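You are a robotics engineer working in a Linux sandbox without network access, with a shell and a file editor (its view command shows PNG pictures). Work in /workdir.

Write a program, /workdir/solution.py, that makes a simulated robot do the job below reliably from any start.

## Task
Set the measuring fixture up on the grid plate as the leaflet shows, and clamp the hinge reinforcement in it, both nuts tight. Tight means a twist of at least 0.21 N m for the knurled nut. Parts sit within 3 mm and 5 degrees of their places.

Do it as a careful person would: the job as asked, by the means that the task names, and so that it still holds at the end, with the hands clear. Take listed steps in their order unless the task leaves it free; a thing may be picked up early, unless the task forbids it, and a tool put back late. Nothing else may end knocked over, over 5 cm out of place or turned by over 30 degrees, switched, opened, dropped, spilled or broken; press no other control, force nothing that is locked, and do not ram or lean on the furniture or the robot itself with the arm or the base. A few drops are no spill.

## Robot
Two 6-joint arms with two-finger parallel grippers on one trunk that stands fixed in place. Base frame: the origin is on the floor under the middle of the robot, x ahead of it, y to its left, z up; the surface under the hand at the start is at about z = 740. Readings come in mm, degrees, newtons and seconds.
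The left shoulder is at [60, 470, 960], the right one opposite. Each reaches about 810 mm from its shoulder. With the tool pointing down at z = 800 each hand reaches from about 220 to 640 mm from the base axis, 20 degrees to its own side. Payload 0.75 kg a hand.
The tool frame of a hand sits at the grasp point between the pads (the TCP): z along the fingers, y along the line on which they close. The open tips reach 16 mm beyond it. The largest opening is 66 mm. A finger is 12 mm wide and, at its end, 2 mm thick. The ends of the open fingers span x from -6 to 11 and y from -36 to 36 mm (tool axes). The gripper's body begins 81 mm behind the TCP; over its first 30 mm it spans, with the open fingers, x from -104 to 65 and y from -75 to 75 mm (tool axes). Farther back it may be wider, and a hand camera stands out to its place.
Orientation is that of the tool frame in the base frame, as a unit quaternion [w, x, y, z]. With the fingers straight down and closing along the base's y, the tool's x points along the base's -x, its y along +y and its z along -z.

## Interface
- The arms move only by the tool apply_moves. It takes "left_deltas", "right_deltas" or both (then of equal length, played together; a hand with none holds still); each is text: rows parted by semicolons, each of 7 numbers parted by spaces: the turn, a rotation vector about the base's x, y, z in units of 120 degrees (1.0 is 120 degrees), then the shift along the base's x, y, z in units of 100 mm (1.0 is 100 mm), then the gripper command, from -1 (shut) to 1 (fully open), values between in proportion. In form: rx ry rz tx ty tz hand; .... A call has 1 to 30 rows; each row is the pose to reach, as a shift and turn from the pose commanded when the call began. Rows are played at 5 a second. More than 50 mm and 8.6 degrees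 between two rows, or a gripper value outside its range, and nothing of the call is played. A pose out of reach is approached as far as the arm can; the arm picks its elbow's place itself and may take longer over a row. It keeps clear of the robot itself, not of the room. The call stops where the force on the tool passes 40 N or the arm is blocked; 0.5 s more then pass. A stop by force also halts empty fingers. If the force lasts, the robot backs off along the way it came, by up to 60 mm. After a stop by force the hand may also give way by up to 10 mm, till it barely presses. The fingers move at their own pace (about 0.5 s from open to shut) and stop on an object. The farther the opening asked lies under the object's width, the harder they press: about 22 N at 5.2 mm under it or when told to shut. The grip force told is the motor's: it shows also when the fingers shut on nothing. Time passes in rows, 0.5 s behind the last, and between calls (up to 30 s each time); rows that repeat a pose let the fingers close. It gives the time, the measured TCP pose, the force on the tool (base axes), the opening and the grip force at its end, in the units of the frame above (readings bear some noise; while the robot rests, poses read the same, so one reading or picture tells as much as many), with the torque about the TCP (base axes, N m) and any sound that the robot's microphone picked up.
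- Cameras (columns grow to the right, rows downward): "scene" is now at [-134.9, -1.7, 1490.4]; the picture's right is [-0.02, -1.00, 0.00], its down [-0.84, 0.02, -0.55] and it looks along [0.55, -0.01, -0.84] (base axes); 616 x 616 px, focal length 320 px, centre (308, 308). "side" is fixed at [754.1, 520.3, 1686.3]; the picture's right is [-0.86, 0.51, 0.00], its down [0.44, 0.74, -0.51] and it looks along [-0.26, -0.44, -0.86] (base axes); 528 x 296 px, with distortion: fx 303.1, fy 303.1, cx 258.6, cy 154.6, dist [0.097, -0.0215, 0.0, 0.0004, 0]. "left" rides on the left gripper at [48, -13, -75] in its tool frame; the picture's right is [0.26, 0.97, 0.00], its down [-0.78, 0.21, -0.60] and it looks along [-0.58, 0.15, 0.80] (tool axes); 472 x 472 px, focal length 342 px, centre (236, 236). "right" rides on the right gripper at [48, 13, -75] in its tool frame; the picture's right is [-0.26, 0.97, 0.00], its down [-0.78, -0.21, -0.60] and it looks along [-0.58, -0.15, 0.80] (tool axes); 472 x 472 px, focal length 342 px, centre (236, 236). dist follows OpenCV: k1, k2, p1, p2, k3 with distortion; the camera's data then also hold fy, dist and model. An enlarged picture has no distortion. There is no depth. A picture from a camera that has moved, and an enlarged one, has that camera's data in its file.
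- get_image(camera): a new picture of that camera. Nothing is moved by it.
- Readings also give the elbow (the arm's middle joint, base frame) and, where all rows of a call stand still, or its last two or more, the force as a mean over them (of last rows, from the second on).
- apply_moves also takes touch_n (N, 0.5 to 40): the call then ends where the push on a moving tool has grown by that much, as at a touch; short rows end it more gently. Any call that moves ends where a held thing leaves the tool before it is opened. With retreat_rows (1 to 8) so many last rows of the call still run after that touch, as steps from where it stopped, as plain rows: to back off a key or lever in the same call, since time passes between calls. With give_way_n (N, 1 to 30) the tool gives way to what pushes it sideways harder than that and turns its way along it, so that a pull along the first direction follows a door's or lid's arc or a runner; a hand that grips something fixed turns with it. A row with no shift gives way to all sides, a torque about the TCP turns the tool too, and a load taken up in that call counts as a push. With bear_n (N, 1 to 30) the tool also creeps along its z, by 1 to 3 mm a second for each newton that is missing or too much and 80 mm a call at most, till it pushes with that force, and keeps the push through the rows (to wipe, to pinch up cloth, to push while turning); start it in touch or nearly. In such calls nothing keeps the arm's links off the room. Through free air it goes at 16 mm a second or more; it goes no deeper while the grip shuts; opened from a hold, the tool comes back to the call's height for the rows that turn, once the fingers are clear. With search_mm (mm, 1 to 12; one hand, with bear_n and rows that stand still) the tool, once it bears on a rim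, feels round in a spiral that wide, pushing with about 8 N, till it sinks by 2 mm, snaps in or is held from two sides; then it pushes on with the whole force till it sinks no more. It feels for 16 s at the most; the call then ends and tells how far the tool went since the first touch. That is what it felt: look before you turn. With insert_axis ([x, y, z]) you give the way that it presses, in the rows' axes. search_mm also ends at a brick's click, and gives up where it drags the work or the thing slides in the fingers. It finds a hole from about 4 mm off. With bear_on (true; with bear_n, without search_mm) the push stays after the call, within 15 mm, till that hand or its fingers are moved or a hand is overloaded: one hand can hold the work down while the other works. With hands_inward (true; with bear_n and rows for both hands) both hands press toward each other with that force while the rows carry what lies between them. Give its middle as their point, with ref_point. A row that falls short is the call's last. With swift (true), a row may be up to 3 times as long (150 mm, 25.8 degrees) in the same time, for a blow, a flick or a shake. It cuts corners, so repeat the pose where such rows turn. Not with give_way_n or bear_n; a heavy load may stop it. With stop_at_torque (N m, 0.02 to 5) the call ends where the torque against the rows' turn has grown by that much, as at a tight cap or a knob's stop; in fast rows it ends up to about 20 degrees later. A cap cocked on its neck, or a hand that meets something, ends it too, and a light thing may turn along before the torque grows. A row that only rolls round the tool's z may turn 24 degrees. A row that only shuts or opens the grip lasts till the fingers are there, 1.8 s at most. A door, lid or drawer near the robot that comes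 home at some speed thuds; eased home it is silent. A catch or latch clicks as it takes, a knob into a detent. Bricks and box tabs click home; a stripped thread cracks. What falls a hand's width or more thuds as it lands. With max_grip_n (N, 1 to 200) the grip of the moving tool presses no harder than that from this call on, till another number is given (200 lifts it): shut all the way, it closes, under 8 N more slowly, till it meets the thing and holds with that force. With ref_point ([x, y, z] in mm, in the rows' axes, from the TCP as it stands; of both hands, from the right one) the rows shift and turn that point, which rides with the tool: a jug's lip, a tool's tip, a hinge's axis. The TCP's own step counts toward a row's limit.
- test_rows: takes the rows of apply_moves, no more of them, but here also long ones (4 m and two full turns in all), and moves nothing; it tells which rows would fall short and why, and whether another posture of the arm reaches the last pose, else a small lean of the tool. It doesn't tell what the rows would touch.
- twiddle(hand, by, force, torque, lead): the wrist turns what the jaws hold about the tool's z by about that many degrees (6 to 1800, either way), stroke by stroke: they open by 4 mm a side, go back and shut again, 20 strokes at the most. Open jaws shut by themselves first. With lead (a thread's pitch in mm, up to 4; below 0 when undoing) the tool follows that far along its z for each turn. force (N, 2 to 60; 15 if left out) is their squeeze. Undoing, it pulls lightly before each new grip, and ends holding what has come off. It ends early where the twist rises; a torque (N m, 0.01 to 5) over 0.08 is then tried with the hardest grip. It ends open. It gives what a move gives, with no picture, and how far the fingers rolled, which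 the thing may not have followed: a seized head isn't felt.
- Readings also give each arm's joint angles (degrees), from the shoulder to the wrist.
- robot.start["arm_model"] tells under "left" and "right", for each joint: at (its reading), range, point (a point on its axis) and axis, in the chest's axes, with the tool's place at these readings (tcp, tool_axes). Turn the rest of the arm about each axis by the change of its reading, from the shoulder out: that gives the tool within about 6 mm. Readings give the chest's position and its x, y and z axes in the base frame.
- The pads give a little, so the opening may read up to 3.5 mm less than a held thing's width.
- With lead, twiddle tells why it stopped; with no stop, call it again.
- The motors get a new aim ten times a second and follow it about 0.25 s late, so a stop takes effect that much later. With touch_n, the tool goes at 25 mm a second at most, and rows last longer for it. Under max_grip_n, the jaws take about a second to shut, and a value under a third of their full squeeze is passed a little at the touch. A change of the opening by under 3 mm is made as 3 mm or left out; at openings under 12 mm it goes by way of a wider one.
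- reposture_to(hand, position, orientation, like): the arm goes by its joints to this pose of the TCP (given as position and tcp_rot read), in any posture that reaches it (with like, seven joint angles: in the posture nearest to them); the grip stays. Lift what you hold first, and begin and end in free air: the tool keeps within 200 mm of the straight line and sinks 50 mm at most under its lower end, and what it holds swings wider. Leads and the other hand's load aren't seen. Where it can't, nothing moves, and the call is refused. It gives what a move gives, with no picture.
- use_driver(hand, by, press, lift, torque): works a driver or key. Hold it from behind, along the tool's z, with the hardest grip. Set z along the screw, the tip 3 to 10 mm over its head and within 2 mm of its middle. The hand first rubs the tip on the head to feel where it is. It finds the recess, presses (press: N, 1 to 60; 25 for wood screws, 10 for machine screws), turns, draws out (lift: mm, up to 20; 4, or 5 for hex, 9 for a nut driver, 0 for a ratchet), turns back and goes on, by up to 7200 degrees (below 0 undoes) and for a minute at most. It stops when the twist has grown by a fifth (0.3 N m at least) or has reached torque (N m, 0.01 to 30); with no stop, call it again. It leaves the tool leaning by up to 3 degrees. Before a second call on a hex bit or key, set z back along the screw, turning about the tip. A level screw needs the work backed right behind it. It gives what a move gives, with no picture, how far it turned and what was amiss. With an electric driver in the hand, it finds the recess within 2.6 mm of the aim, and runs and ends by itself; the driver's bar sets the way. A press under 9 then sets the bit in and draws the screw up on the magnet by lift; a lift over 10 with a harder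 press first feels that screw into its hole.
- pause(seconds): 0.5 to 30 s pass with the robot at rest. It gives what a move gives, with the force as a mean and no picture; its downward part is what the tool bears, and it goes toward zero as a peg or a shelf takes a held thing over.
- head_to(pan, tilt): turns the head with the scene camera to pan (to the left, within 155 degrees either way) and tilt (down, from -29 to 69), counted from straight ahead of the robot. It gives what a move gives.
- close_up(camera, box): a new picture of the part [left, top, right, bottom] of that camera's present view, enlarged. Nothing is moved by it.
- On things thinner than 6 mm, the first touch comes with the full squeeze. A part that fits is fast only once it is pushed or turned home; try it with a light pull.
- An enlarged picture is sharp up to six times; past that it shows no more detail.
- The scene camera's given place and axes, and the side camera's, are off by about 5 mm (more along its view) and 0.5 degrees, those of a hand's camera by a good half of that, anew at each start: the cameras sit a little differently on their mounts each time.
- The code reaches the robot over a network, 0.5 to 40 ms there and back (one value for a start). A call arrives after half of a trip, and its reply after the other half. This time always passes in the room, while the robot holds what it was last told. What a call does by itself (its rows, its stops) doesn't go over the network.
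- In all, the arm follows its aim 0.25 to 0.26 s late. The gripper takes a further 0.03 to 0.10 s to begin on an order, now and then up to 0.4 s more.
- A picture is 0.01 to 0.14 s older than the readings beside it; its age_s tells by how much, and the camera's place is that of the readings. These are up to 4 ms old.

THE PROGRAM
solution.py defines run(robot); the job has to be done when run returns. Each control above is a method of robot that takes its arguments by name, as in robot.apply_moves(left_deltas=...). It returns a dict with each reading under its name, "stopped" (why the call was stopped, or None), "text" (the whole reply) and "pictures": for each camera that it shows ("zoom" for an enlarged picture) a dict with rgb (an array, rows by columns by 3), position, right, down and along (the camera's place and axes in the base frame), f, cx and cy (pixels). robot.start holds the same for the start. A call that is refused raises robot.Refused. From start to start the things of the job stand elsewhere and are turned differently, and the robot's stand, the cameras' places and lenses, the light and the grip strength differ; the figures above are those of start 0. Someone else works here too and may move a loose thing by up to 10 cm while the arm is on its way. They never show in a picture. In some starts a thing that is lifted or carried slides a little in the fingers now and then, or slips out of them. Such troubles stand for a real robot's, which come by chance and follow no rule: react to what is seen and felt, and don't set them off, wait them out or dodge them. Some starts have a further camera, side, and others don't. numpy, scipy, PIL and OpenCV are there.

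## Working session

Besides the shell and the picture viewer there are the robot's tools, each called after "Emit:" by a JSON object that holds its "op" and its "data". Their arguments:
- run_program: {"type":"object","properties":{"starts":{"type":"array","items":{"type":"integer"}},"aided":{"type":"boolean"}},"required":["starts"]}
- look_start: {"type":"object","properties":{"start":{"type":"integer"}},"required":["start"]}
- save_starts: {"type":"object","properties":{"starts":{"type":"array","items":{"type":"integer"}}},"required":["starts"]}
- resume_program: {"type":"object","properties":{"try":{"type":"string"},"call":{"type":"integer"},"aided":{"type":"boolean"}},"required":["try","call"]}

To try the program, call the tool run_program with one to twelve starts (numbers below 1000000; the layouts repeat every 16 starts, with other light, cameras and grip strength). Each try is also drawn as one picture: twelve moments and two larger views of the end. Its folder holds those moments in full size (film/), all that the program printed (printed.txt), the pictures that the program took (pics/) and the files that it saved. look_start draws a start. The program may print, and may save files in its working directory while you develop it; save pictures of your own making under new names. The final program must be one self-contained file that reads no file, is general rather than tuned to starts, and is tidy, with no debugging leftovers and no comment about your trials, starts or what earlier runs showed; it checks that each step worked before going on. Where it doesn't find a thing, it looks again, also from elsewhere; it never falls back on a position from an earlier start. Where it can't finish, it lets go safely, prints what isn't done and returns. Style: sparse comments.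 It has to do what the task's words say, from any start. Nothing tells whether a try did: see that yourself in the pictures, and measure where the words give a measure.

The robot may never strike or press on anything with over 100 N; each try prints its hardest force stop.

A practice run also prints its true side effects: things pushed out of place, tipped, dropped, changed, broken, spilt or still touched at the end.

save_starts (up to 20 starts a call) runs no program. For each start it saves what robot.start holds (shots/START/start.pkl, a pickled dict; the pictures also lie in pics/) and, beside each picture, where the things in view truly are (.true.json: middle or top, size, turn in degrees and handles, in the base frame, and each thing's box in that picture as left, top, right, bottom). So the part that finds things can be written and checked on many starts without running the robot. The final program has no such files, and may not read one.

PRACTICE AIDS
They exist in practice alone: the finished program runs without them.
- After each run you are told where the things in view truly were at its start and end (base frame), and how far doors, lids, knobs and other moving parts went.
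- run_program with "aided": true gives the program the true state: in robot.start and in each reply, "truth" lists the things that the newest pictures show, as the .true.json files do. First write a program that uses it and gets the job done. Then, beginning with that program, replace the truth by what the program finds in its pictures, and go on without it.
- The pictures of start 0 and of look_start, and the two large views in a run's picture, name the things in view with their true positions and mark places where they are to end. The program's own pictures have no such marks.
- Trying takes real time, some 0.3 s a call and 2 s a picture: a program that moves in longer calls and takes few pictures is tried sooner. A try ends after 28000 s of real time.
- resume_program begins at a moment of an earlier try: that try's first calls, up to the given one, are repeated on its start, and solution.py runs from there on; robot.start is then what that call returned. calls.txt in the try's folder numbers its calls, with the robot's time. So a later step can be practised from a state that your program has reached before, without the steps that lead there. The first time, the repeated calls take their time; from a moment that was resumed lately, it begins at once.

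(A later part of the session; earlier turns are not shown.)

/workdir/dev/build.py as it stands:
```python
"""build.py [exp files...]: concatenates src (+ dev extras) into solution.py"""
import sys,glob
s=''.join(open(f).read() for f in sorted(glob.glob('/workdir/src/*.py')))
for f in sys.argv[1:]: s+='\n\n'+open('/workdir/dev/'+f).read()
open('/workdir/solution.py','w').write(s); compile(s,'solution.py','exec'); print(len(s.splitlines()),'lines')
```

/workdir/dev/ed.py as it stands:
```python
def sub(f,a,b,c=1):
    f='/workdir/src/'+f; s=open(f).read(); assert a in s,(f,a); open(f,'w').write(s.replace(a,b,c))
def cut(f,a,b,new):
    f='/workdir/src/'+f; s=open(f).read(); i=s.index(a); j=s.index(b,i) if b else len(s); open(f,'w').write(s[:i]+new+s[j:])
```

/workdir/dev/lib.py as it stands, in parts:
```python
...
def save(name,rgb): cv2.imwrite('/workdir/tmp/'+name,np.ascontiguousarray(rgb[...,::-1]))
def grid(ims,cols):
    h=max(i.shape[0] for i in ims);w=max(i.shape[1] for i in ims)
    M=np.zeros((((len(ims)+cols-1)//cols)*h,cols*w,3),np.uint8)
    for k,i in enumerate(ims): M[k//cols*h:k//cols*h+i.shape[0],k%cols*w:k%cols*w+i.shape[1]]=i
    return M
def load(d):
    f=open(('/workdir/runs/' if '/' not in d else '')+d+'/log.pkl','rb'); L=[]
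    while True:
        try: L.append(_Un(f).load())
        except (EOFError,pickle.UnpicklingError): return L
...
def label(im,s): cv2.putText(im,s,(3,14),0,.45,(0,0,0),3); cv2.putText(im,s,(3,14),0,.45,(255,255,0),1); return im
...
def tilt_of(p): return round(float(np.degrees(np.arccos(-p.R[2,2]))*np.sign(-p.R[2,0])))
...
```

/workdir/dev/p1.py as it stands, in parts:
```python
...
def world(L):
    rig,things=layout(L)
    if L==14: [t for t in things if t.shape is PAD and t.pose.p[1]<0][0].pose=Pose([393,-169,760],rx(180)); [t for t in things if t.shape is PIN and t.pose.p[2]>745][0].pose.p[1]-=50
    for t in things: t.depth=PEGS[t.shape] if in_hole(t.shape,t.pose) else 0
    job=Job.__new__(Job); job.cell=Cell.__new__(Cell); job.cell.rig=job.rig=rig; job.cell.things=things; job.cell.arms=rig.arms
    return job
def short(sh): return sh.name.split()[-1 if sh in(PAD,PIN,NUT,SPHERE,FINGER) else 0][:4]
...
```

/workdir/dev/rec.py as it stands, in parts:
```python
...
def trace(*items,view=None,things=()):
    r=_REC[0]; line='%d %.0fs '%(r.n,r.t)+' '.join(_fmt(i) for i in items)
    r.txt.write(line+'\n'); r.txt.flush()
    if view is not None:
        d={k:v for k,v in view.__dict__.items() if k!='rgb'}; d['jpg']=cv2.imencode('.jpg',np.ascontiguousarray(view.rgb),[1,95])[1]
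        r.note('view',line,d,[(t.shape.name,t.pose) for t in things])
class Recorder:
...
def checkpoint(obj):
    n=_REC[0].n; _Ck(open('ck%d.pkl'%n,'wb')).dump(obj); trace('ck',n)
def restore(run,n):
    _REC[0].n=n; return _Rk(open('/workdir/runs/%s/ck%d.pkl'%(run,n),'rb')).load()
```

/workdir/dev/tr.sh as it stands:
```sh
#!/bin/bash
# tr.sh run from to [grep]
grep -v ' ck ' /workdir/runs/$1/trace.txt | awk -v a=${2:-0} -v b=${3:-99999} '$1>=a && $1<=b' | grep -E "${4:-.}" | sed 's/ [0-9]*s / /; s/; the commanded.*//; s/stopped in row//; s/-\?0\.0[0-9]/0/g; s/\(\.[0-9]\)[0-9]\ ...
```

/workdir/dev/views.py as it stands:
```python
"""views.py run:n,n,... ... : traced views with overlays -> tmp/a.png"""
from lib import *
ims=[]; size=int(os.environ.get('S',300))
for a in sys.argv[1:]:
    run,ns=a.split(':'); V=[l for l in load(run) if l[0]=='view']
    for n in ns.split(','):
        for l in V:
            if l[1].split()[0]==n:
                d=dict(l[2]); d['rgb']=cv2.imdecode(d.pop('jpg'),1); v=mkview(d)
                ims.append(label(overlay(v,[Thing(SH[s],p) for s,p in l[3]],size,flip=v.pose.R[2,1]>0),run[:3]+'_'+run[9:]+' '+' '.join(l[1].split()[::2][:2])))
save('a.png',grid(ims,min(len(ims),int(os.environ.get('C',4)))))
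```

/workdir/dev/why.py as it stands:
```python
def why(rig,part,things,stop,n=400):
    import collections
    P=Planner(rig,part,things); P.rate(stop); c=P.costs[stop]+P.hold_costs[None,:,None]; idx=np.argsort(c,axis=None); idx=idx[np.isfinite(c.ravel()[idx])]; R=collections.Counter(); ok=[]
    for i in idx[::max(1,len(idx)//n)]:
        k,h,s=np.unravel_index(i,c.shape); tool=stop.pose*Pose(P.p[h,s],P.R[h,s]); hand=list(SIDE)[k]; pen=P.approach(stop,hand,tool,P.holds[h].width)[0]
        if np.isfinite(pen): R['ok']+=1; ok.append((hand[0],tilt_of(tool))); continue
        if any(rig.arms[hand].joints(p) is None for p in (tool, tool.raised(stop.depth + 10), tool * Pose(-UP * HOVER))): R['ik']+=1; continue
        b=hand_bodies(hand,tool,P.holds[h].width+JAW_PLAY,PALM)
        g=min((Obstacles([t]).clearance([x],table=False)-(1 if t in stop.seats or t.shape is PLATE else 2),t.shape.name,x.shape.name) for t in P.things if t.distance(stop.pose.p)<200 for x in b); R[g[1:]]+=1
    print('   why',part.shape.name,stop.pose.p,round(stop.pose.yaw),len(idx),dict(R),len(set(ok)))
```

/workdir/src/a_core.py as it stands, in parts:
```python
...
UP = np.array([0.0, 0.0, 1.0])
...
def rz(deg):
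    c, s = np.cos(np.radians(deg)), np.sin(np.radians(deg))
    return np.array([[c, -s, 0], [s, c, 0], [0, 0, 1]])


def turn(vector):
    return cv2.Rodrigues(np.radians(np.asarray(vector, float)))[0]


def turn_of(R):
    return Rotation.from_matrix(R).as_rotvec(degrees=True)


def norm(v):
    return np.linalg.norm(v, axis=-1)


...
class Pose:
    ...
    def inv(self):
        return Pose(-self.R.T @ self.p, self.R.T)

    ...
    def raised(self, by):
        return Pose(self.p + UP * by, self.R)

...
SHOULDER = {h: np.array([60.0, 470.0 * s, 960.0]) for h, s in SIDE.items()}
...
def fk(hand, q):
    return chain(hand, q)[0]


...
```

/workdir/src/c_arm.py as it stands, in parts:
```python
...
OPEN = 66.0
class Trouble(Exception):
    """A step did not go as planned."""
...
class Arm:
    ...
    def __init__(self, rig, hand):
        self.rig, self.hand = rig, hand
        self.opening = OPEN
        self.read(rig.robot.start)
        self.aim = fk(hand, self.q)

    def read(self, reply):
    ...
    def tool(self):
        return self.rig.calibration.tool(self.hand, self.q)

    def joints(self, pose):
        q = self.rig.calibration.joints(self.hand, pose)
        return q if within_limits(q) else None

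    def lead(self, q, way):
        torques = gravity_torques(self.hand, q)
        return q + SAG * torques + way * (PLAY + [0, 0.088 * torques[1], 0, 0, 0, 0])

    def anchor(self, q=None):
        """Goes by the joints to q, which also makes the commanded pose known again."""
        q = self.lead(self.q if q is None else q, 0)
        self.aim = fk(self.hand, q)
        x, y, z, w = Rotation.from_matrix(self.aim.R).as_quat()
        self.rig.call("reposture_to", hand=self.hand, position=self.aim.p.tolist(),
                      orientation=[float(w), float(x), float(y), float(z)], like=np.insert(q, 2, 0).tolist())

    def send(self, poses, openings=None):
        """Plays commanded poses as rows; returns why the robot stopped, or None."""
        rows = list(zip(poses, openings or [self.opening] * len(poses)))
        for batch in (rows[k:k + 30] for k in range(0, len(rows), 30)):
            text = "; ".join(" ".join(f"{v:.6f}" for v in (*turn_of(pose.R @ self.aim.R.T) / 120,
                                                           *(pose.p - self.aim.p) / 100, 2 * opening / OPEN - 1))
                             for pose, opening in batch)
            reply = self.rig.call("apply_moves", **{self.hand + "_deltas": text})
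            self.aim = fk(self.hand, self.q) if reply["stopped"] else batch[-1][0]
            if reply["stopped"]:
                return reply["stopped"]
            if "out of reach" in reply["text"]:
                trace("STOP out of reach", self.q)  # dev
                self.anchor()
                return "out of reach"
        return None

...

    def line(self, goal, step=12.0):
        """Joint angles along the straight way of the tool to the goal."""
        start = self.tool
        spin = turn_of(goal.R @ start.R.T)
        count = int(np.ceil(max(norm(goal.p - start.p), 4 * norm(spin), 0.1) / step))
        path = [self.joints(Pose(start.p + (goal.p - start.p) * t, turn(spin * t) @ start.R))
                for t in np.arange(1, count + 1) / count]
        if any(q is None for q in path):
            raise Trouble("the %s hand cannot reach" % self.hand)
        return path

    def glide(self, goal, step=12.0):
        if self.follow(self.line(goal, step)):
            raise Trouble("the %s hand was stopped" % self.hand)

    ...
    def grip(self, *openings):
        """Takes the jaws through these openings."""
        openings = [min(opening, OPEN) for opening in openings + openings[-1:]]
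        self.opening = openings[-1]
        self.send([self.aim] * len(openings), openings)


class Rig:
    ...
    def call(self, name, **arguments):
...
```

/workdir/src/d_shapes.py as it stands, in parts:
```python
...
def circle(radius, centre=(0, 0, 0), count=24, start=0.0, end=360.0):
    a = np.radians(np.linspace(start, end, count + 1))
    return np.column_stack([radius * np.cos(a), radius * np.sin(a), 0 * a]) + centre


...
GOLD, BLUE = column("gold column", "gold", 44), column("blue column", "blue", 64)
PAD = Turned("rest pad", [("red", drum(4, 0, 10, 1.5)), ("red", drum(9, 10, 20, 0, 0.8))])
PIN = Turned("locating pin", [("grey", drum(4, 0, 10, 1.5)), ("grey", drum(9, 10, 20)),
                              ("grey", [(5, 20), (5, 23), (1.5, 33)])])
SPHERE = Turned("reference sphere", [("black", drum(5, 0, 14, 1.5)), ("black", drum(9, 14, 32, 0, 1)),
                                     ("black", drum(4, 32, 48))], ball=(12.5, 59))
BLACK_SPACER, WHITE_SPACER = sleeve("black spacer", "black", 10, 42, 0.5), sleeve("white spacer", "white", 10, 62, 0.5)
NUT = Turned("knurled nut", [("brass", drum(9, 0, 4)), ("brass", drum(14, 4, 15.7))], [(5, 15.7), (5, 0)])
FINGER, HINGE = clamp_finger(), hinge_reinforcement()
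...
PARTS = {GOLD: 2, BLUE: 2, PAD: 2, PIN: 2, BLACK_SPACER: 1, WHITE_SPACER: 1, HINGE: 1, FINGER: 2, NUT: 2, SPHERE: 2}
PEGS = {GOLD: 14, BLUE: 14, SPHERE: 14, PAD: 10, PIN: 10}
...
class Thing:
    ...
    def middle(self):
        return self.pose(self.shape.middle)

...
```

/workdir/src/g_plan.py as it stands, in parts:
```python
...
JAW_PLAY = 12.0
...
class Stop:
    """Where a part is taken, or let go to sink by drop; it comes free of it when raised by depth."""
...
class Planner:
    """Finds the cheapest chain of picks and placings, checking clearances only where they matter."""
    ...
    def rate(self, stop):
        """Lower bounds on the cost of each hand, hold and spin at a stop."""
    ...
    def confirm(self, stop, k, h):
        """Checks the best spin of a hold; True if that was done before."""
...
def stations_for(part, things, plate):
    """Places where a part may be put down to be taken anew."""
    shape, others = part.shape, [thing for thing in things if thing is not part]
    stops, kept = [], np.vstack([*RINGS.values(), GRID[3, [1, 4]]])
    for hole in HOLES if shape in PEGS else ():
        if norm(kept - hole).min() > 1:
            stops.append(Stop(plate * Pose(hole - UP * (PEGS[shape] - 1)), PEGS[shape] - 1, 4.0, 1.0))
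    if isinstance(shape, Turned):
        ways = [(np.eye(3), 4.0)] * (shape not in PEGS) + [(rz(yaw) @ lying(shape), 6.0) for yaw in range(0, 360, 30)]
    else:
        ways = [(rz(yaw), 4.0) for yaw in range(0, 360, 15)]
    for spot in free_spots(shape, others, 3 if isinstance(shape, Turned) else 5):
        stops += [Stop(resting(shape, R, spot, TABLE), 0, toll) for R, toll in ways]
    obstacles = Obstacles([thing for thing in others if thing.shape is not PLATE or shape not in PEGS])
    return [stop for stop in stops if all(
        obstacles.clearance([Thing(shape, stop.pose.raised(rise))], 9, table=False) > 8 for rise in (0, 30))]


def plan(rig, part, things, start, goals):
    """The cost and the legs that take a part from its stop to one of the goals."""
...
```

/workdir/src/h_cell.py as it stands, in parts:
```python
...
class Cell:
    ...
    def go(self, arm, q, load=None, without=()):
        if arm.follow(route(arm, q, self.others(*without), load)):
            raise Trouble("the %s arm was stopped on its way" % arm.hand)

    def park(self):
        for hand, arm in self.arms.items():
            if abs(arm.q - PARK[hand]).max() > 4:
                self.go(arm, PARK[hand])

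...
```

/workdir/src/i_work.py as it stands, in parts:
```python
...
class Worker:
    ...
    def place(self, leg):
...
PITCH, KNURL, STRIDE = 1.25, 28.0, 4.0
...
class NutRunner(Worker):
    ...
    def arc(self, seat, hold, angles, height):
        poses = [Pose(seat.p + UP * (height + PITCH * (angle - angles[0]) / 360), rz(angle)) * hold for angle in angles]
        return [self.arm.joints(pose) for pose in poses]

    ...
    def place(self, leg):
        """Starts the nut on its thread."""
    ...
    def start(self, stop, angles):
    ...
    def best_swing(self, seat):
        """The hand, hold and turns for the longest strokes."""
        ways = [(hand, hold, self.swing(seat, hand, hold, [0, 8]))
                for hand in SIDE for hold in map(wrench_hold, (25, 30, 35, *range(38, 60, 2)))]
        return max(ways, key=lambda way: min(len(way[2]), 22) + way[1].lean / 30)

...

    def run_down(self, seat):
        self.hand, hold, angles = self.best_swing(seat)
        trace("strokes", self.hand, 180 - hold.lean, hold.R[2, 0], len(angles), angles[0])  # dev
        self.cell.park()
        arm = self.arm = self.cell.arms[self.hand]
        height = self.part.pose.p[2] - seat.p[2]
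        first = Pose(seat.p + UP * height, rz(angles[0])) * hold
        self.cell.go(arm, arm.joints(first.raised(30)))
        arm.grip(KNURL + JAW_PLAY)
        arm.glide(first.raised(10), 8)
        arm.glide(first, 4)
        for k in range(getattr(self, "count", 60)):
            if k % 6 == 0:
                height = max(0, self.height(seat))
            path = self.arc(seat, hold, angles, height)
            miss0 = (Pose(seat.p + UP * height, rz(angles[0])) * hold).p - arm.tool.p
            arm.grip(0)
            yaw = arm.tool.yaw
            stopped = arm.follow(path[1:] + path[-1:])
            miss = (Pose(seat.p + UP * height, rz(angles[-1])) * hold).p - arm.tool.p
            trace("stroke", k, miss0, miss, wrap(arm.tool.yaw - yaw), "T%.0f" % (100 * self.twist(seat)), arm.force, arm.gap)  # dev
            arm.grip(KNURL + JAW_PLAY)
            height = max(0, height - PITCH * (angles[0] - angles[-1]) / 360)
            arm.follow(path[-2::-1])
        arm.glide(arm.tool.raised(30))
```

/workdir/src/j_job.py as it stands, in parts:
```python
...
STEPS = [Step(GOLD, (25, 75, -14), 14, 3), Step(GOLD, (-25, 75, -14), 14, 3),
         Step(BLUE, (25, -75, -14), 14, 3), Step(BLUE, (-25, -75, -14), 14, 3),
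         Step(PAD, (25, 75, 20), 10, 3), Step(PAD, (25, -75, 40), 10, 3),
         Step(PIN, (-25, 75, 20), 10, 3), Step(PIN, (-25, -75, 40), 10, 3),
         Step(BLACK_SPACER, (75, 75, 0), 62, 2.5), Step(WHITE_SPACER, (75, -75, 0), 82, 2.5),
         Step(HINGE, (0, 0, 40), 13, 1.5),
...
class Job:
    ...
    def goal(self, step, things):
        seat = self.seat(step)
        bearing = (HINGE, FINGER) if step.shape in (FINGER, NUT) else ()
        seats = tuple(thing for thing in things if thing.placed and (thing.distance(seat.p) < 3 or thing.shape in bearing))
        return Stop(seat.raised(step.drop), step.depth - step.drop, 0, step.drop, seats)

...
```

```bash
cd /workdir/dev && python3 - <<'E'
from ed import *
cut('c_arm.py','    def send(self','    def line(','''    def send(self, poses, openings=None, **options):
        """Plays commanded poses as rows; returns why the robot stopped, or None."""
        rows = list(zip(poses, openings or [self.opening] * len(poses)))
        for batch in (rows[k:k + 30] for k in range(0, len(rows), 30)):
            text = "; ".join(" ".join(f"{v:.6f}" for v in (*turn_of(pose.R @ self.aim.R.T) / 120,
                                                           *(pose.p - self.aim.p) / 100, 2 * opening / OPEN - 1))
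                             for pose, opening in batch)
            reply = self.rig.call("apply_moves", **{self.hand + "_deltas": text}, **options)
            self.aim = batch[-1][0]
            if reply["stopped"] or "out of reach" in reply["text"]:
                self.adrift = True
                trace("STOP out of reach", self.q) if not reply["stopped"] else None  # dev
                return reply["stopped"] or "out of reach"
        return None

    def follow(self, path, **options):
        """Goes through these joint angles; returns why the robot stopped, or None."""
        if self.adrift:
            self.anchor()
        poses, at, way = [self.aim], self.q, np.zeros(6)
        for q in path:
            moving = abs(q - at) > 0.03
            way, at = np.where(moving, np.sign(q - at), way), np.where(moving, q, at)
            last, pose = poses[-1], fk(self.hand, self.lead(q, way))
            spin = turn_of(pose.R @ last.R.T)
            count = max(1, int(np.ceil(max(norm(pose.p - last.p) / 49, norm(spin) / 8.4))))
            poses += [Pose(last.p + (pose.p - last.p) * t, turn(spin * t) @ last.R) for t in np.arange(1, count + 1) / count]
        return self.send(poses[1:], **options)

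''')
sub('c_arm.py','''        self.aim = fk(hand, self.q)
''','''        self.aim, self.adrift = fk(hand, self.q), True
''')
sub('c_arm.py','''        self.aim = fk(self.hand, q)
''','''        self.aim, self.adrift = fk(self.hand, q), False
''')
cut('i_work.py','    def run_down(self',None,'''    def stroke(self, seat, hold, angles, height, **options):
        """Grips, turns, lets go and swings back; returns how far the hand turned and why it stopped."""
        arm, path = self.arm, self.arc(seat, hold, angles, height)
        arm.grip(0)
        if abs(arm.gap + 1.2 - KNURL) > 3.5:
            raise Trouble("the nut was missed")
        before = arm.tool
        stopped = arm.follow(path[1:], **options)
        turned = -turn_of(arm.tool.R @ before.R.T)[2]
        trace("stroke", (arm.tool * hold.inv()).p - seat.p - UP * height, turned, arm.moment[2], arm.force, arm.gap, arm.squeeze)  # dev
        arm.grip(KNURL + JAW_PLAY)
        if arm.follow([q for q, angle in zip(path, angles) if angles[0] - angle < max(turned - 2, 1)][::-1]):
            raise Trouble("the %s hand was stopped" % self.hand)
        return turned, stopped

    def run_down(self, seat):
        """Turns the nut down until it is tight."""
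        self.hand, hold, angles = self.best_swing(seat)
        trace("strokes", self.hand, 180 - hold.lean, len(angles))  # dev
        if len(angles) < 4:
            raise Trouble("no hand has room to turn the nut")
        self.cell.park()
        arm = self.arm = self.cell.arms[self.hand]
        angles = np.linspace(angles[0], angles[-1], len(angles) // 2 + 1)
        height = self.part.pose.p[2] - seat.p[2]
        first = Pose(seat.p + UP * height, rz(angles[0])) * hold
        self.cell.go(arm, arm.joints(first.raised(30)))
        arm.opening = KNURL + JAW_PLAY
        arm.glide(first.raised(20), 8)
        arm.glide(first, 4)
        for _ in range(12):
            height = self.height(seat)
            if height < 1.2:
                break
            until = max(height - 2.5, 0.6)
            while height > until:
                height -= PITCH * max(self.stroke(seat, hold, angles, height, stop_at_torque=0.3)[0], 10) / 360
        for tau in [.2] * 8 + [.25, .25, .3, .3, .35, .35, .4, .4, .5, .5, .6]:
            trace("tau", tau)
            self.stroke(seat, hold, angles[:7], 0, stop_at_torque=tau)
        self.height(seat)
        arm.glide(arm.tool.raised(30))
''')
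E
cat > x12.py <<'E'
def run(robot):
    robot=Recorder(robot); w=restore(*(('022_start7',565) if robot.start['t']<760 else ('022_start13',641)))
    for a in w.cell.arms.values(): a.adrift=False
    try:
        seat,angles,height=w.args; w.start(Stop(seat,height),angles); checkpoint(w); w.run_down(seat)
    except Exception as e:
        trace(_tb.format_exc()[-500:]); print(repr(e))
E
python3 build.py rec.py x12.py
```

```text
2072 lines
```

Emit:
{"op": "resume_program", "data": {"try": "022_start7", "call": 565}}

```text
start 7: the program ran to its end; ended at 1170 s after 238 calls; force stops 0; side effects: none; picture: runs/025_start7/film.png
truly, at the start (base frame, mm): short gold column middle [583.0, 333.0, 762.0], turned 53.0 degrees; locating pin middle [404.0, 155.0, 757.0], turned 178.0 degrees; short gold column middle [369.0, -181.0, 762.0], turned 138.0 degrees; rest pad middle [701.0, 249.0, 750.0], turned -106.0 degrees; tall blue column middle [556.0, 70.0, 772.0], turned -27.0 degrees; locating pin middle [408.0, -77.0, 757.0], turned -143.0 degrees; tall blue column middle [326.0, -40.0, 772.0], turned 150.0 degrees; rest pad middle [400.0, 323.0, 750.0], turned 42.0 degrees; reference sphere middle [682.0, -97.0, 776.0], turned 131.0 degrees; reference sphere middle [306.0, 209.0, 776.0], turned 143.0 degrees; hinge reinforcement middle [621.0, -490.0, 755.0], turned 106.0 degrees; short black spacer middle [485.0, -617.0, 761.0], turned 39.0 degrees; clamp finger middle [351.0, -269.0, 745.0], turned -17.0 degrees; long white spacer middle [401.0, -335.0, 771.0], turned -33.0 degrees; clamp finger middle [421.0, -498.0, 745.0], turned 51.0 degrees; knurled nut middle [606.0, -318.0, 748.0], turned -148.0 degrees
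truly, at the end (base frame, mm): short gold column middle [555.0, -55.0, 768.0], turned 94.0 degrees; locating pin middle [505.0, -55.0, 796.0], turned 68.0 degrees; short gold column middle [505.0, -55.0, 768.0], turned 97.0 degrees; rest pad middle [555.0, -205.0, 810.0], turned -176.0 degrees; tall blue column middle [505.0, -205.0, 778.0], turned -126.0 degrees; locating pin middle [505.0, -205.0, 816.0], turned -153.0 degrees; tall blue column middle [555.0, -205.0, 778.0], turned 119.0 degrees; reference sphere middle [682.0, -97.0, 776.0], turned 131.0 degrees; reference sphere middle [306.0, 209.0, 776.0], turned 143.0 degrees; hinge reinforcement middle [530.0, -130.0, 815.0], turned -90.0 degrees; short black spacer middle [604.0, -55.0, 781.0], turned 0.0 degrees; clamp finger middle [582.0, -55.0, 807.0], turned -91.0 degrees; long white spacer middle [605.0, -205.0, 791.0], turned 18.0 degrees; clamp finger middle [582.0, -204.0, 827.0], turned -91.0 degrees; knurled nut middle [605.0, -55.0, 820.0], turned 152.0 degrees; knurled nut middle [518.0, -386.0, 748.0], turned 49.0 degrees
```

```bash
cd /workdir/dev; cat > nt.py <<'E'
import sys,re
out=[]
for l in open('/workdir/runs/%s/trace.txt'%sys.argv[1]):
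    w=l.replace('[',' ').replace(']',' ').split()
    if len(w)<3: continue
    if w[2]=='stroke': out.append('%.0f/%.0f%s'%(float(w[6]),100*float(w[7]),'' if max(abs(float(w[3])),abs(float(w[4])))<2.5 else '(off%s,%s)'%(w[3],w[4]))); sq=w[-1]
    elif w[2]=='nut': out.append('\nH%s'%w[5])
    elif w[2]=='tau': out.append('t'+w[3][1:])
    elif w[2]=='STOP' : out.append('S' if 'torque' in l else 'F')
    elif w[2] in('strokes','pulled'): out.append('\n'+' '.join(w[2:7]))
print(' '.join(out),'squeeze',sq)
E
python3 nt.py 025_start7; grep STOP ../runs/025_start7/trace.txt | head -1
```

```text
pulled 0.03 0.04 -2.0 0.07 
strokes right 48.00 19 
H7.9 72/11 72/14 72/14 72/12 72/13 72/15 72/11 72/23 72/13 72/13 72/16 
H5.4 72/11 72/13 72/11 72/13 72/14 72/12 72/15 72/22 72/10 72/16 72/16 
H2.7 72/13 72/22 72/13 72/15 72/19 72/9 72/12 72/20 S 25/-14 S 26/-4 
H0.6 t.20 S 25/-24 t.20 S 28/-19 t.20 S 27/-12 t.20 S 28/-3 t.20 S 28/-10 t.20 S 28/-19 t.20 S 30/-4 t.20 S 29/-12 t.25 S 32/-4 t.25 S 31/-12 t.30 48/22 t.30 S 36/-3 t.35 48/23 t.35 48/27 t.40 48/20 t.40 48/30 t.50 48/27 t.50 48/25 t.60 47/21 
H0.4 squeeze 27.00
705 1020s STOP stopped in row 4 (right hand): the torque grew by the amount asked; the commanded pose is now the measured one
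```

```bash
cd /workdir/dev && python3 views.py 022_start0:215,222,224 022_start12:$(./tr.sh 022_start12 250 312 'look' | awk 'NR==3{printf "%s",$1}'); ./tr.sh 022_start12 250 312 | cut -c1-90 | grep -v settle | head -14; cat steps.py; python3 steps.py 022_start0 225 232 left; cat > st.py <<'E'
import sys,re,glob,numpy as np
S=[];H=[];I=[];E=[];Lk=[]
for run in sys.argv[1:]:
  for f in glob.glob('/workdir/runs/%s*/trace.txt'%run):
    for l in open(f):
        w=l.replace('[',' ').replace(']',' ').split()
        if len(w)<4 or not w[0].isdigit() or int(w[0])>1500: continue
        if w[2]=='settle': S.append(np.linalg.norm([float(x) for x in w[3:6]]))
        if w[2]=='home': H.append(np.hypot(float(w[3]),float(w[4])))
        if w[2]=='enter': E.append((np.hypot(float(w[6]),float(w[7])),float(w[8])))
        if w[2]=='in': I.append(float(w[4]))
        if w[2]=='look': Lk.append(float(w[-1]))
p=lambda a:np.percentile(a,[2,10,50,90,98]).round(2)
print('settle',len(S),p(S),'\nhome',len(H),p(H),'\nenter',p(np.array(E)[:,0]),'blocked',sum(z>-3.2 for _,z in E),'\ninhand',p(I),'\nlook',p(Lk))
E
python3 st.py 022_start0 022_start7 022_start13
```

```text
250 ===== rest pad 14.5 ((left 0) (right 30)) [2.5 0 27.5]
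252 look [-0.1 0 -0.4] -0.4 0.9
255 look [0 0.1 -0.8] -0.1 0.8
263 grasp [2.8 1.1 16.7] 16.6 21.6
266 in hand 0.9 [-0.2 0 -0.5] [0 0 0]
268 in hand 0.8 [-0.2 0 0.6] [0 0.3 0]
274 enter [0 0 0] [0.4 1.1 -5.1] 0.1 0
277 home [0 0.9 -1.2] 0.1 0.7 [-2.5 2.3 4.9]
280 look [-0.2 0.9 0.6] -0.1 0.9
284 ===== rest pad 14.3 ((left 0) (right 30)) [2.5 0 27.5]
286 look [0.2 -0.2 -0.5] -0.5 0.9
289 look [0 0 -0.8] 0.3 0.9
293 grasp [2.2 1.0 16.7] 16.6 21.8
296 in hand 0.8 [-0.3 0 -0.5] [0 0.2 0]
"""steps.py run a b hand [ck]: tool pose per call"""
from lib import *
L=[l for l in load(sys.argv[1]) if l[0] in('apply_moves','reposture_to','pause') and int(sys.argv[2])<=l[3]<=int(sys.argv[3])]; h=sys.argv[4]; prev=None
for l in L:
    r=l[2]; q=read_joints(r,h); p=fk(h,q); rows=l[1].get(h+'_deltas','0 '*7).split(';'); last=np.array(rows[-1].split(),float)
    f=lambda v,n=1:' '.join('%.*f'%(n,x) for x in v)
    print(l[3],'r%d'%len(rows),'cmd',f(last[3:6]*100),'| got',f(p.p-prev[0].p) if prev else f(p.p),'| dq',f(q-prev[1]) if prev else f(q,0),'| F',f(r[h+'_wrist_force'],0),'gap',r[h+'_finger_gap']); prev=p,q
settle 157 [0.14 0.35 0.86 1.75 2.45] 
home 32 [0.07 0.15 0.55 0.9  2.25] 
enter [0.1  0.24 0.54 1.5  2.28] blocked 12 
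inhand [0.53 0.63 0.81 0.89 0.91] 
look [0.49 0.65 0.84 0.92 0.95]Traceback (most recent call last):
  File "/workdir/dev/views.py", line 2, in <module>
    from lib import *
  File "/workdir/dev/lib.py", line 3, in <module>
    exec(compile(''.join(open(f).read() for f in sorted(glob.glob(_here+'/../src/*.py'))),'all_src','exec'))
    ~~~~^^^^^^^^^^^^^^^^^^^^^^^^^^^^^^^^^^^^^^^^^^^^^^^^^^^^^^^^^^^^^^^^^^^^^^^^^^^^^^^^^^^^^^^^^^^^^^^^^^^^
  File "all_src", line 9, in <module>
    for k,i in enumerate(ims): M[k//cols*h:k//cols*h+i.shape[0],k%cols*w:k%cols*w+i.shape[1]]=i
    ^^^^^^^^^^^^^^^^^^^^^^^^^^^^^^^^^^^^
    from ._optimize import *
    from scipy.linalg import cholesky, issymmetric, LinAlgError
    from ._cythonized_array_utils import *
  File "scipy/linalg/_cythonized_array_utils.pyx", line 11, in init scipy.linalg._cythonized_array_utils
    from scipy._lib._array_api import (Array, array_namespace, is_lazy_array,
                                       is_numpy, is_marray, xp_result_device,
                                       xp_size, xp_result_type)
    from scipy._lib.array_api_compat import (
    ...<11 lines>...
    )
    from numpy import *  # noqa: F403  # pyright: ignore[reportWildcardImportFromLibrary]
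    ^^^^^^^^^^^^^^^^^^^
  File "<frozen importlib._bootstrap>", line 1418, in _handle_fromlist
  File "<frozen importlib._bootstrap>", line 1420, in _handle_fromlist
    import numpy.f2py as f2py
    from . import diagnose, f2py2e
    from . import (
    ...<8 lines>...
    )
    from .crackfortran import markoutercomma
    from pathlib import Path
    from ._local import *
    import ntpath
  File "<frozen importlib._bootstrap>", line 1360, in _find_and_load
  File "<frozen importlib._bootstrap>", line 1331, in _find_and_load_unlocked
  File "<frozen importlib._bootstrap>", line 935, in _load_unlocked
  File "<frozen importlib._bootstrap>", line 1176, in exec_module
  File "<frozen ntpath>", line 172, in <module>
  File "/workdir/dev/nt.py", line 3, in <module>
    for l in open('/workdir/runs/%s/trace.txt'%sys.argv[1]):
             ~~~~^^^^^^^^^^^^^^^^^^^^^^^^^^^^^^^^^^^^^^^^^^
FileNotFoundError: [Errno 2] No such file or directory: '/workdir/runs/022_start0:215,222,224/trace.txt'
Traceback (most recent call last):
  File "/workdir/dev/steps.py", line 2, in <module>
    from lib import *
  File "/workdir/dev/lib.py", line 3, in <module>
    exec(compile(''.join(open(f).read() for f in sorted(glob.glob(_here+'/../src/*.py'))),'all_src','exec'))
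    ~~~~^^^^^^^^^^^^^^^^^^^^^^^^^^^^^^^^^^^^^^^^^^^^^^^^^^^^^^^^^^^^^^^^^^^^^^^^^^^^^^^^^^^^^^^^^^^^^^^^^^^^
  File "all_src", line 9, in <module>
    for k,i in enumerate(ims): M[k//cols*h:k//cols*h+i.shape[0],k%cols*w:k%cols*w+i.shape[1]]=i
    ^^^^^^^^^^^^^^^^^^^^^^^^^^^^^^^^^^^^
  File "scipy/linalg/_cythonized_array_utils.pyx", line 11, in init scipy.linalg._cythonized_array_utils
  File "/workdir/dev/nt.py", line 11, in <module>
    print(' '.join(out),'squeeze',sq)
                                  ^^
NameError: name 'sq' is not defined
```

View /workdir/tmp/a.png

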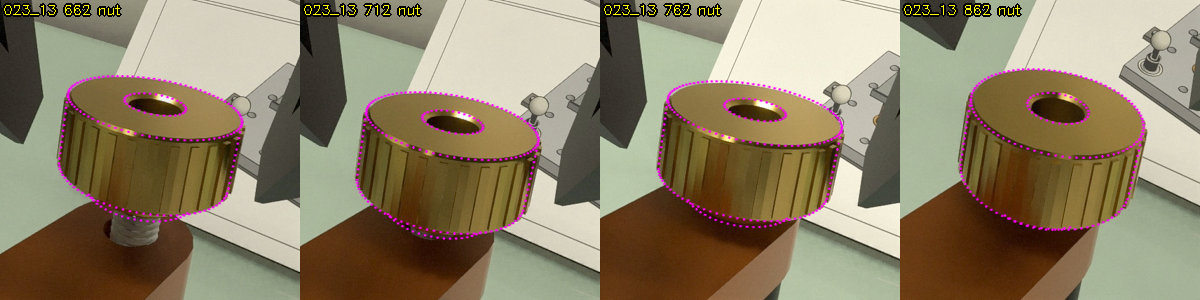

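```bash
cd /workdir/dev && mv nt.py nutlog.py && mv st.py stats.py && rm -rf __pycache__/nt* && python3 views.py 022_start0:215,222,224 022_start12:277,280 2>&1 | tail -3; python3 steps.py 022_start0 226 232 left 2>&1 | tail -7; for s in 0 7 13; do ./tr.sh 022_start$s 0 999 'enter|=====' | awk '/=====/{n=$3" "$4" "$6$7} /enter/{if ($8+0>-3.2 || $3!="[0") print n,$0}' | head -12; done
```

```text
226 r4 cmd 0.0 -0.1 -9.0 | got 503.0 -102.8 817.8 | dq 53 62 47 -5 24 5 | F -16 21 6 gap 21.2
227 r2 cmd 0.0 0.0 -4.5 | got 0.2 -0.0 -3.7 | dq -0.0 0.4 0.0 0.0 -0.5 0.0 | F -14 17 6 gap 21.2
228 r2 cmd 0.0 0.0 -4.5 | got 0.0 -0.2 -4.3 | dq 0.0 0.5 -0.0 -0.0 -0.5 -0.0 | F -5 8 6 gap 21.2
229 r1 cmd 0.0 0.0 -1.7 | got 0.0 0.2 -2.1 | dq -0.0 0.2 0.0 -0.1 -0.2 0.1 | F -6 8 5 gap 21.2
230 r1 cmd 0.0 0.0 -2.1 | got -0.1 -0.1 -1.8 | dq -0.0 0.2 -0.0 0.0 -0.2 0.0 | F -6 9 6 gap 21.2
231 r2 cmd 0.0 0.0 -4.3 | got 0.4 -0.5 -0.1 | dq 0.0 0.1 -0.1 -0.1 -0.3 0.1 | F -10 12 9 gap 21.2
232 r2 cmd 0.0 0.0 -4.3 | got 1.2 -1.4 0.1 | dq -0.0 0.3 -0.5 -0.0 -0.3 0.1 | F -15 22 11 gap 21.2
gold column ((left35)) 115 enter [0 0 0] [0.8 -0.2 -2.3] 0.2 4.1
blue column ((right25)) 191 enter [0 0 0] [0.4 0.6 -2.2] 0 4.4
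blue column ((right10)) 140 enter [0 0 0] [1.4 1.8 -1.5] 0.4 6.1
blue column ((right10)) 149 enter [0 0 0] [0.9 2.1 -1.8] 0.2 6.0
blue column ((right10)) 155 enter [1.2 0 0] [1.2 0.9 -1.3] 0.1 4.1
blue column ((right10)) 164 enter [-1.2 0 0] [-0.4 0 -5.4] 0.1 1.9
blue column ((right50)) 194 enter [0 0 0] [-1.0 1.0 -2.1] 0.2 5.1
hinge reinforcement ((right20)) 455 enter [0 0 0] [-0.3 0 2.1] 0.3 4.5
gold column ((left5)) 116 enter [0 0 0] [0.7 -0.2 -1.2] 0.2 4.5
blue column ((left60)) 153 enter [0 0 0] [1.0 -0.4 -2.5] 0.3 4.4
blue column ((left60)) 166 enter [0 0 0] [1.9 -0.3 -1.7] 0.6 5.4
blue column ((left60)) 173 enter [1.2 0 0] [1.5 -0.1 -2.2] 0.3 5.5
blue column ((left60)) 180 enter [-1.2 0 0] [-0.3 -0.2 -5.6] 0.1 1.4
black spacer ((left45)) 364 enter [0 0 0] [2.2 -0.6 0.2] 0.5 5.0
```

View /workdir/tmp/a.png

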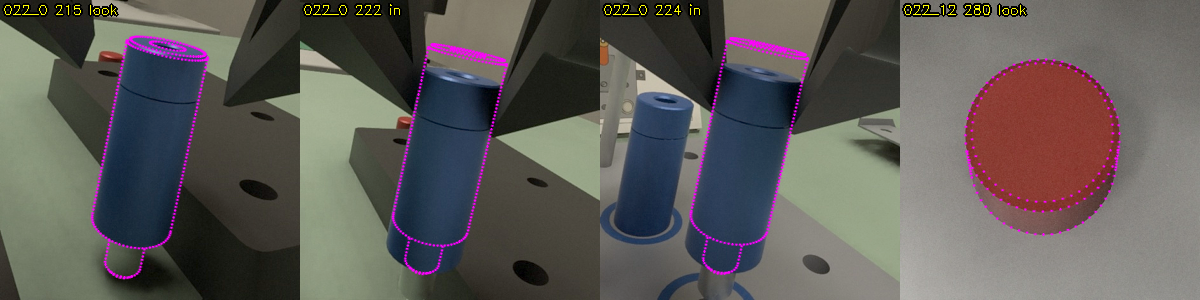

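```bash
cd /workdir/dev && cat > maps.py <<'E'
from p1 import *
COL={GOLD:(200,160,0),BLUE:(0,80,220),PAD:(230,0,0),PIN:(90,90,90),SPHERE:(170,0,200),NUT:(0,170,0),FINGER:(255,120,0),HINGE:(0,190,190),BLACK_SPACER:(0,0,0),WHITE_SPACER:(255,150,200)}
def draw(things,title='',k=.42):
    im=np.full((int(700*k),int(1400*k),3),255,np.uint8); f=lambda P:np.round(np.column_stack([(700-P[:,1])*k,(880-P[:,0])*k])).astype(np.int32)
    for s in SHOULDER.values():
        for r in (545,720): cv2.circle(im,tuple(int(v) for v in f(s[None])[0]),int(r*k),(215,215,215),1)
    for t in sorted(things,key=lambda t:(t.shape in PARTS,t.pose.p[2])):
        for s in t.shape.solids:
            h=cv2.convexHull(f(t.pose(s.corners))); c=COL.get(t.shape,(150,150,150))
            cv2.fillConvexPoly(im,h,c) if t.shape in PARTS and (t.shape is not HINGE or s.colour=='dark') else cv2.polylines(im,[h],True,c)
    return label(im,title)
if __name__=='__main__': save('a.png',grid([draw(world(int(L)).cell.things,L) for L in sys.argv[1:]],2))
E
python3 maps.py 1 2 4 9 10 11 14 15 2>&1 | tail -3; ls ../shots | head -30 | tr '\n' ' '; python3 - <<'E'
import json,glob
for s in range(16):
    f=glob.glob('/workdir/shots/%d/pics/*scene*.true.json'%s)
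    if f:
        T=json.load(open(f[0])); T=T if isinstance(T,list) else T.get('things',T)
        print(s,[(t['name'][:5],[round(v) for v in t['centre'][:2]]) for t in T if t['name'].startswith(('hinge','short black'))],end='; ')
E
```

```text
0 1 10 11 12 13 14 15 2 3 4 5 6 7 8 9 0 [('hinge', [580, -472]), ('short', [392, -200])]; 1 [('hinge', [626, -122]), ('short', [381, 87])]; 2 [('hinge', [617, -255]), ('short', [551, -125])]; 3 [('hinge', [677, -470]), ('short', [430, -269])]; 4 [('hinge', [716, -296]), ('short', [546, -200])]; 5 [('hinge', [630, -307]), ('short', [487, -381])]; 6 [('hinge', [659, -259]), ('short', [305, -225])]; 7 [('hinge', [621, -490]), ('short', [485, -617])]; 8 [('hinge', [598, -294]), ('short', [552, -103])]; 9 [('hinge', [705, -381]), ('short', [337, -156])]; 10 [('hinge', [733, -243]), ('short', [341, -45])]; 11 [('hinge', [735, -505]), ('short', [495, -603])]; 12 [('hinge', [631, -261]), ('short', [371, -186])]; 13 [('hinge', [634, -326]), ('short', [418, -138])]; 14 [('hinge', [671, -448]), ('short', [628, -284])]; 15 [('hinge', [669, -484]), ('short', [333, -564])]; 
```

View /workdir/tmp/a.png

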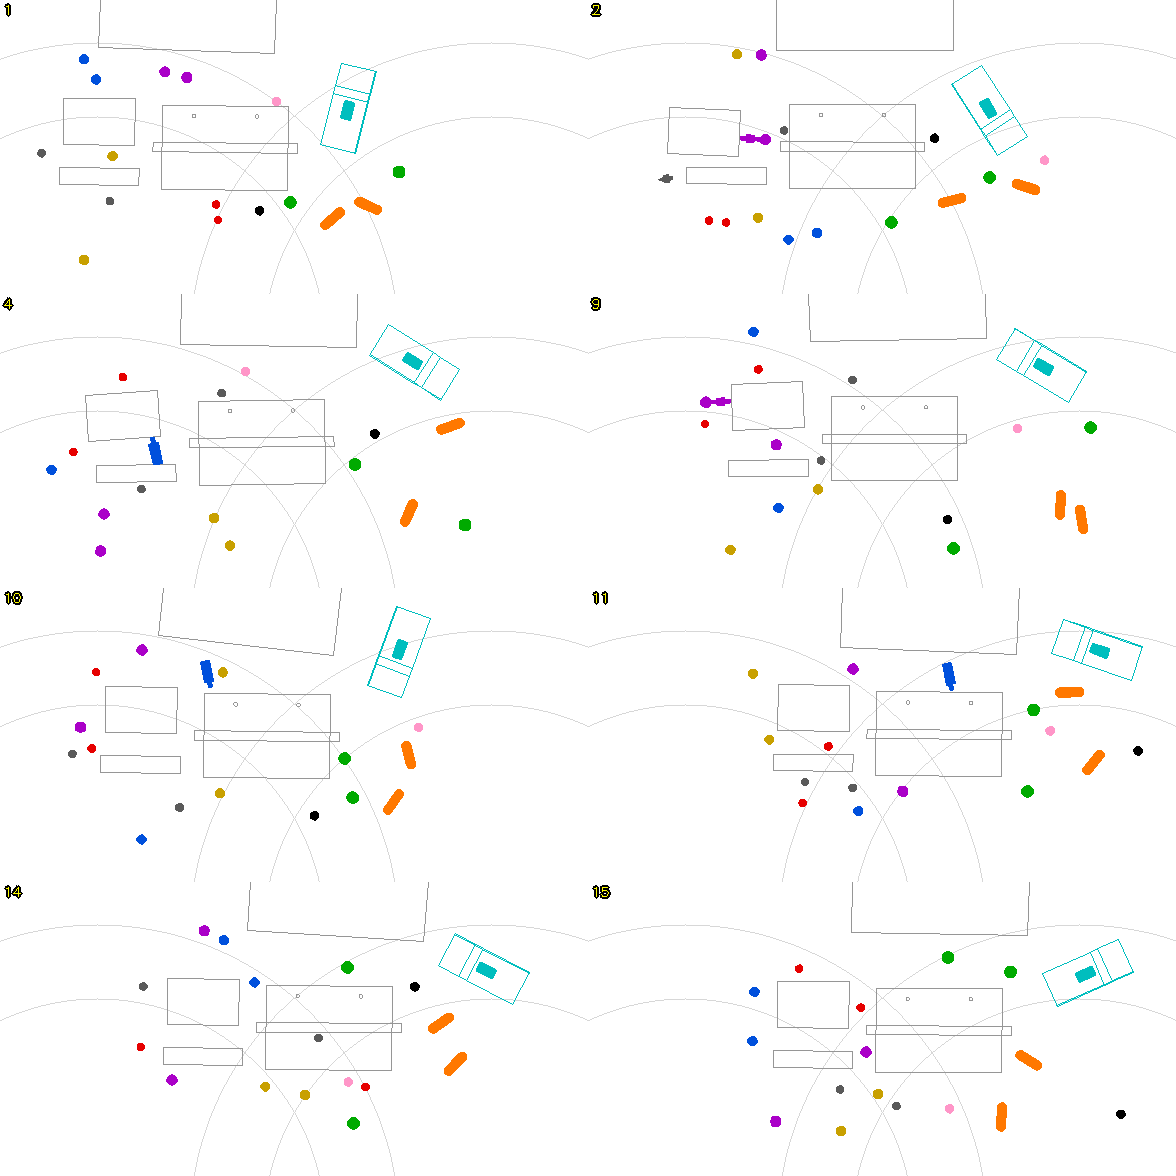

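```bash
cd /workdir/dev && python3 - <<'E'
from ed import *
sub('g_plan.py','stops.append(Stop(plate * Pose(hole - UP * (PEGS[shape] - 1)), PEGS[shape] - 1, 4.0, 1.0))','stops.append(Stop(plate * Pose(hole - UP * PEGS[shape]), PEGS[shape], 4.0))')
E
cat > p2.py <<'E'
from p1 import *
def pickcost(rig,part,things,stop):
    P=Planner(rig,part,things); P.rate(stop)
    for _ in range(6000):
        L=P.least[stop]+P.hold_costs; k,h=np.unravel_index(L.argmin(),L.shape)
        if not np.isfinite(L[k,h]): return 'none'
        if P.confirm(stop,k,h): return '%.1f%s%d'%(L[k,h],'LR'[k],tilt_of(P.tool(stop,k,h)[0]))
    return 'slow'
if __name__=='__main__':
  for L in map(int,sys.argv[1:]):
    job=world(L); things=job.cell.things; rig=job.rig; first=[copy.copy(t) for t in things]
    for step in STEPS:
        sh=step.shape; goal=job.goal(step,things)
        c=sorted([t for t in things if t.shape is sh and not t.placed],key=lambda t:-t.pose.p[1]*np.sign(step.place[1]))
        for part in c:
            cost,legs=plan(rig,part,things,Stop(part.pose,part.depth),[goal])
            if legs: break
        if not legs or cost>12:
            st=Stop(part.pose,part.depth); f0=[t for t,u in zip(first,things) if u is not part]
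            fixed=[t for t in things if t.placed or t.shape not in PARTS]
            print(L,short(sh),part.middle.round(),'cost %.0f'%cost,'pick: now',pickcost(rig,part,things,st),'start',pickcost(rig,part,f0,st),'noloose',pickcost(rig,part,fixed,st),'bare',pickcost(rig,part,[t for t in things if t.shape not in PARTS],st),'nothing',pickcost(rig,part,things[:1],st),
              '| goal',pickcost(rig,part,things,goal),pickcost(rig,part,fixed,goal),'| plan noloose %.1f'%plan(rig,part,fixed,st,[goal])[0])
        part.pose=goal.seat; part.placed=True
E
(python3 p2.py 0 1 2 4 7 9 > ../tmp/o1 2>&1 & python3 p2.py 10 11 12 13 14 15 > ../tmp/o2 2>&1; wait; cat ../tmp/o1 ../tmp/o2 | tail -30)
```

```text
1 hing [ 623. -128.  755.] cost inf pick: now 2.6R-45 start 2.6R-45 noloose 2.6R-45 bare 2.6R-45 nothing 2.6R-45 | goal 0.5L15 0.5L15 | plan noloose inf
2 hing [ 618. -255.  755.] cost inf pick: now 0.3R20 start 0.3R20 noloose 0.3R20 bare 0.3R20 nothing 0.3R20 | goal 1.1L30 1.1L30 | plan noloose inf
4 pin [645. 173. 756.] cost inf pick: now none start none noloose none bare none nothing 1.3L35 | goal 1.0L35 1.0L35 | plan noloose inf
4 hing [ 718. -286.  755.] cost inf pick: now none start none noloose none bare none nothing none | goal 1.1L30 1.1L30 | plan noloose inf
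7 pad [704. 248. 750.] cost 17 pick: now 1.7L40 start 1.7L40 noloose 1.7L40 bare 1.7L40 nothing 1.7L40 | goal 0.7R20 0.7R20 | plan noloose 17.1
9 pad [702. 296. 750.] cost 19 pick: now 1.4L35 start 1.4L35 noloose 1.4L35 bare 1.4L35 nothing 1.3L35 | goal 1.1R25 1.1R25 | plan noloose 19.3
9 pin [676.  72. 756.] cost inf pick: now none start none noloose none bare none nothing none | goal 0.6R20 0.6R20 | plan noloose inf
10 blue [675. 207. 751.] cost 13 pick: now 2.2L36 start none noloose 2.2L36 bare 2.2L36 nothing 2.1L41 | goal 0.9R40 0.9R40 | plan noloose 11.9
10 hing [ 729. -249.  755.] cost inf pick: now none start none noloose none bare none nothing none | goal 1.2L30 1.2L30 | plan noloose inf
11 blue [ 670. -159.  751.] cost inf pick: now none start none noloose none bare none nothing 2.0R45 | goal 0.1R0 0.1R0 | plan noloose inf
11 pad [504. 129. 750.] cost inf pick: now 0.9L10 start 0.9L10 noloose 0.9L10 bare 0.9L10 nothing 0.6L10 | goal 0.7R20 0.7R20 | plan noloose inf
11 hing [ 734. -512.  755.] cost inf pick: now 1.6R39 start 1.6R39 noloose 1.6R39 bare 1.6R39 nothing 1.6R39 | goal 0.7R20 0.7R20 | plan noloose 7.9
12 pad [496. 270. 750.] cost 18 pick: now 0.6L-10 start 0.6L-10 noloose 0.6L-10 bare 0.6L-10 nothing 0.6L0 | goal 1.1R25 1.1R25 | plan noloose 19.2
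14 pad [ 393. -169.  750.] cost inf pick: now 1.3R5 start 1.3R5 noloose 1.3R-5 bare 1.3R-5 nothing 1.3R-5 | goal 0.7R20 0.7R20 | plan noloose inf
14 nut [ 677. -126.  748.] cost inf pick: now none start none noloose none bare none nothing 2.9R45 | goal 1.0R30 1.0R30 | plan noloose inf
14 sphe [766. 215. 776.] cost 13 pick: now 5.5L60 start 5.5L60 noloose 5.5L60 bare 5.5L60 nothing 5.5L60 | goal 0.5R0 0.5R0 | plan noloose 12.7
15 pad [582.  52. 750.] cost inf pick: now 4.2L35 start 4.2L35 noloose 4.2L35 bare 4.2L35 nothing 1.3L35 | goal 0.7R20 0.7R20 | plan noloose 24.5
15 nut [ 701. -156.  748.] cost inf pick: now none start none noloose none bare none nothing 3.4R45 | goal 0.8R20 0.8R20 | plan noloose inf
```

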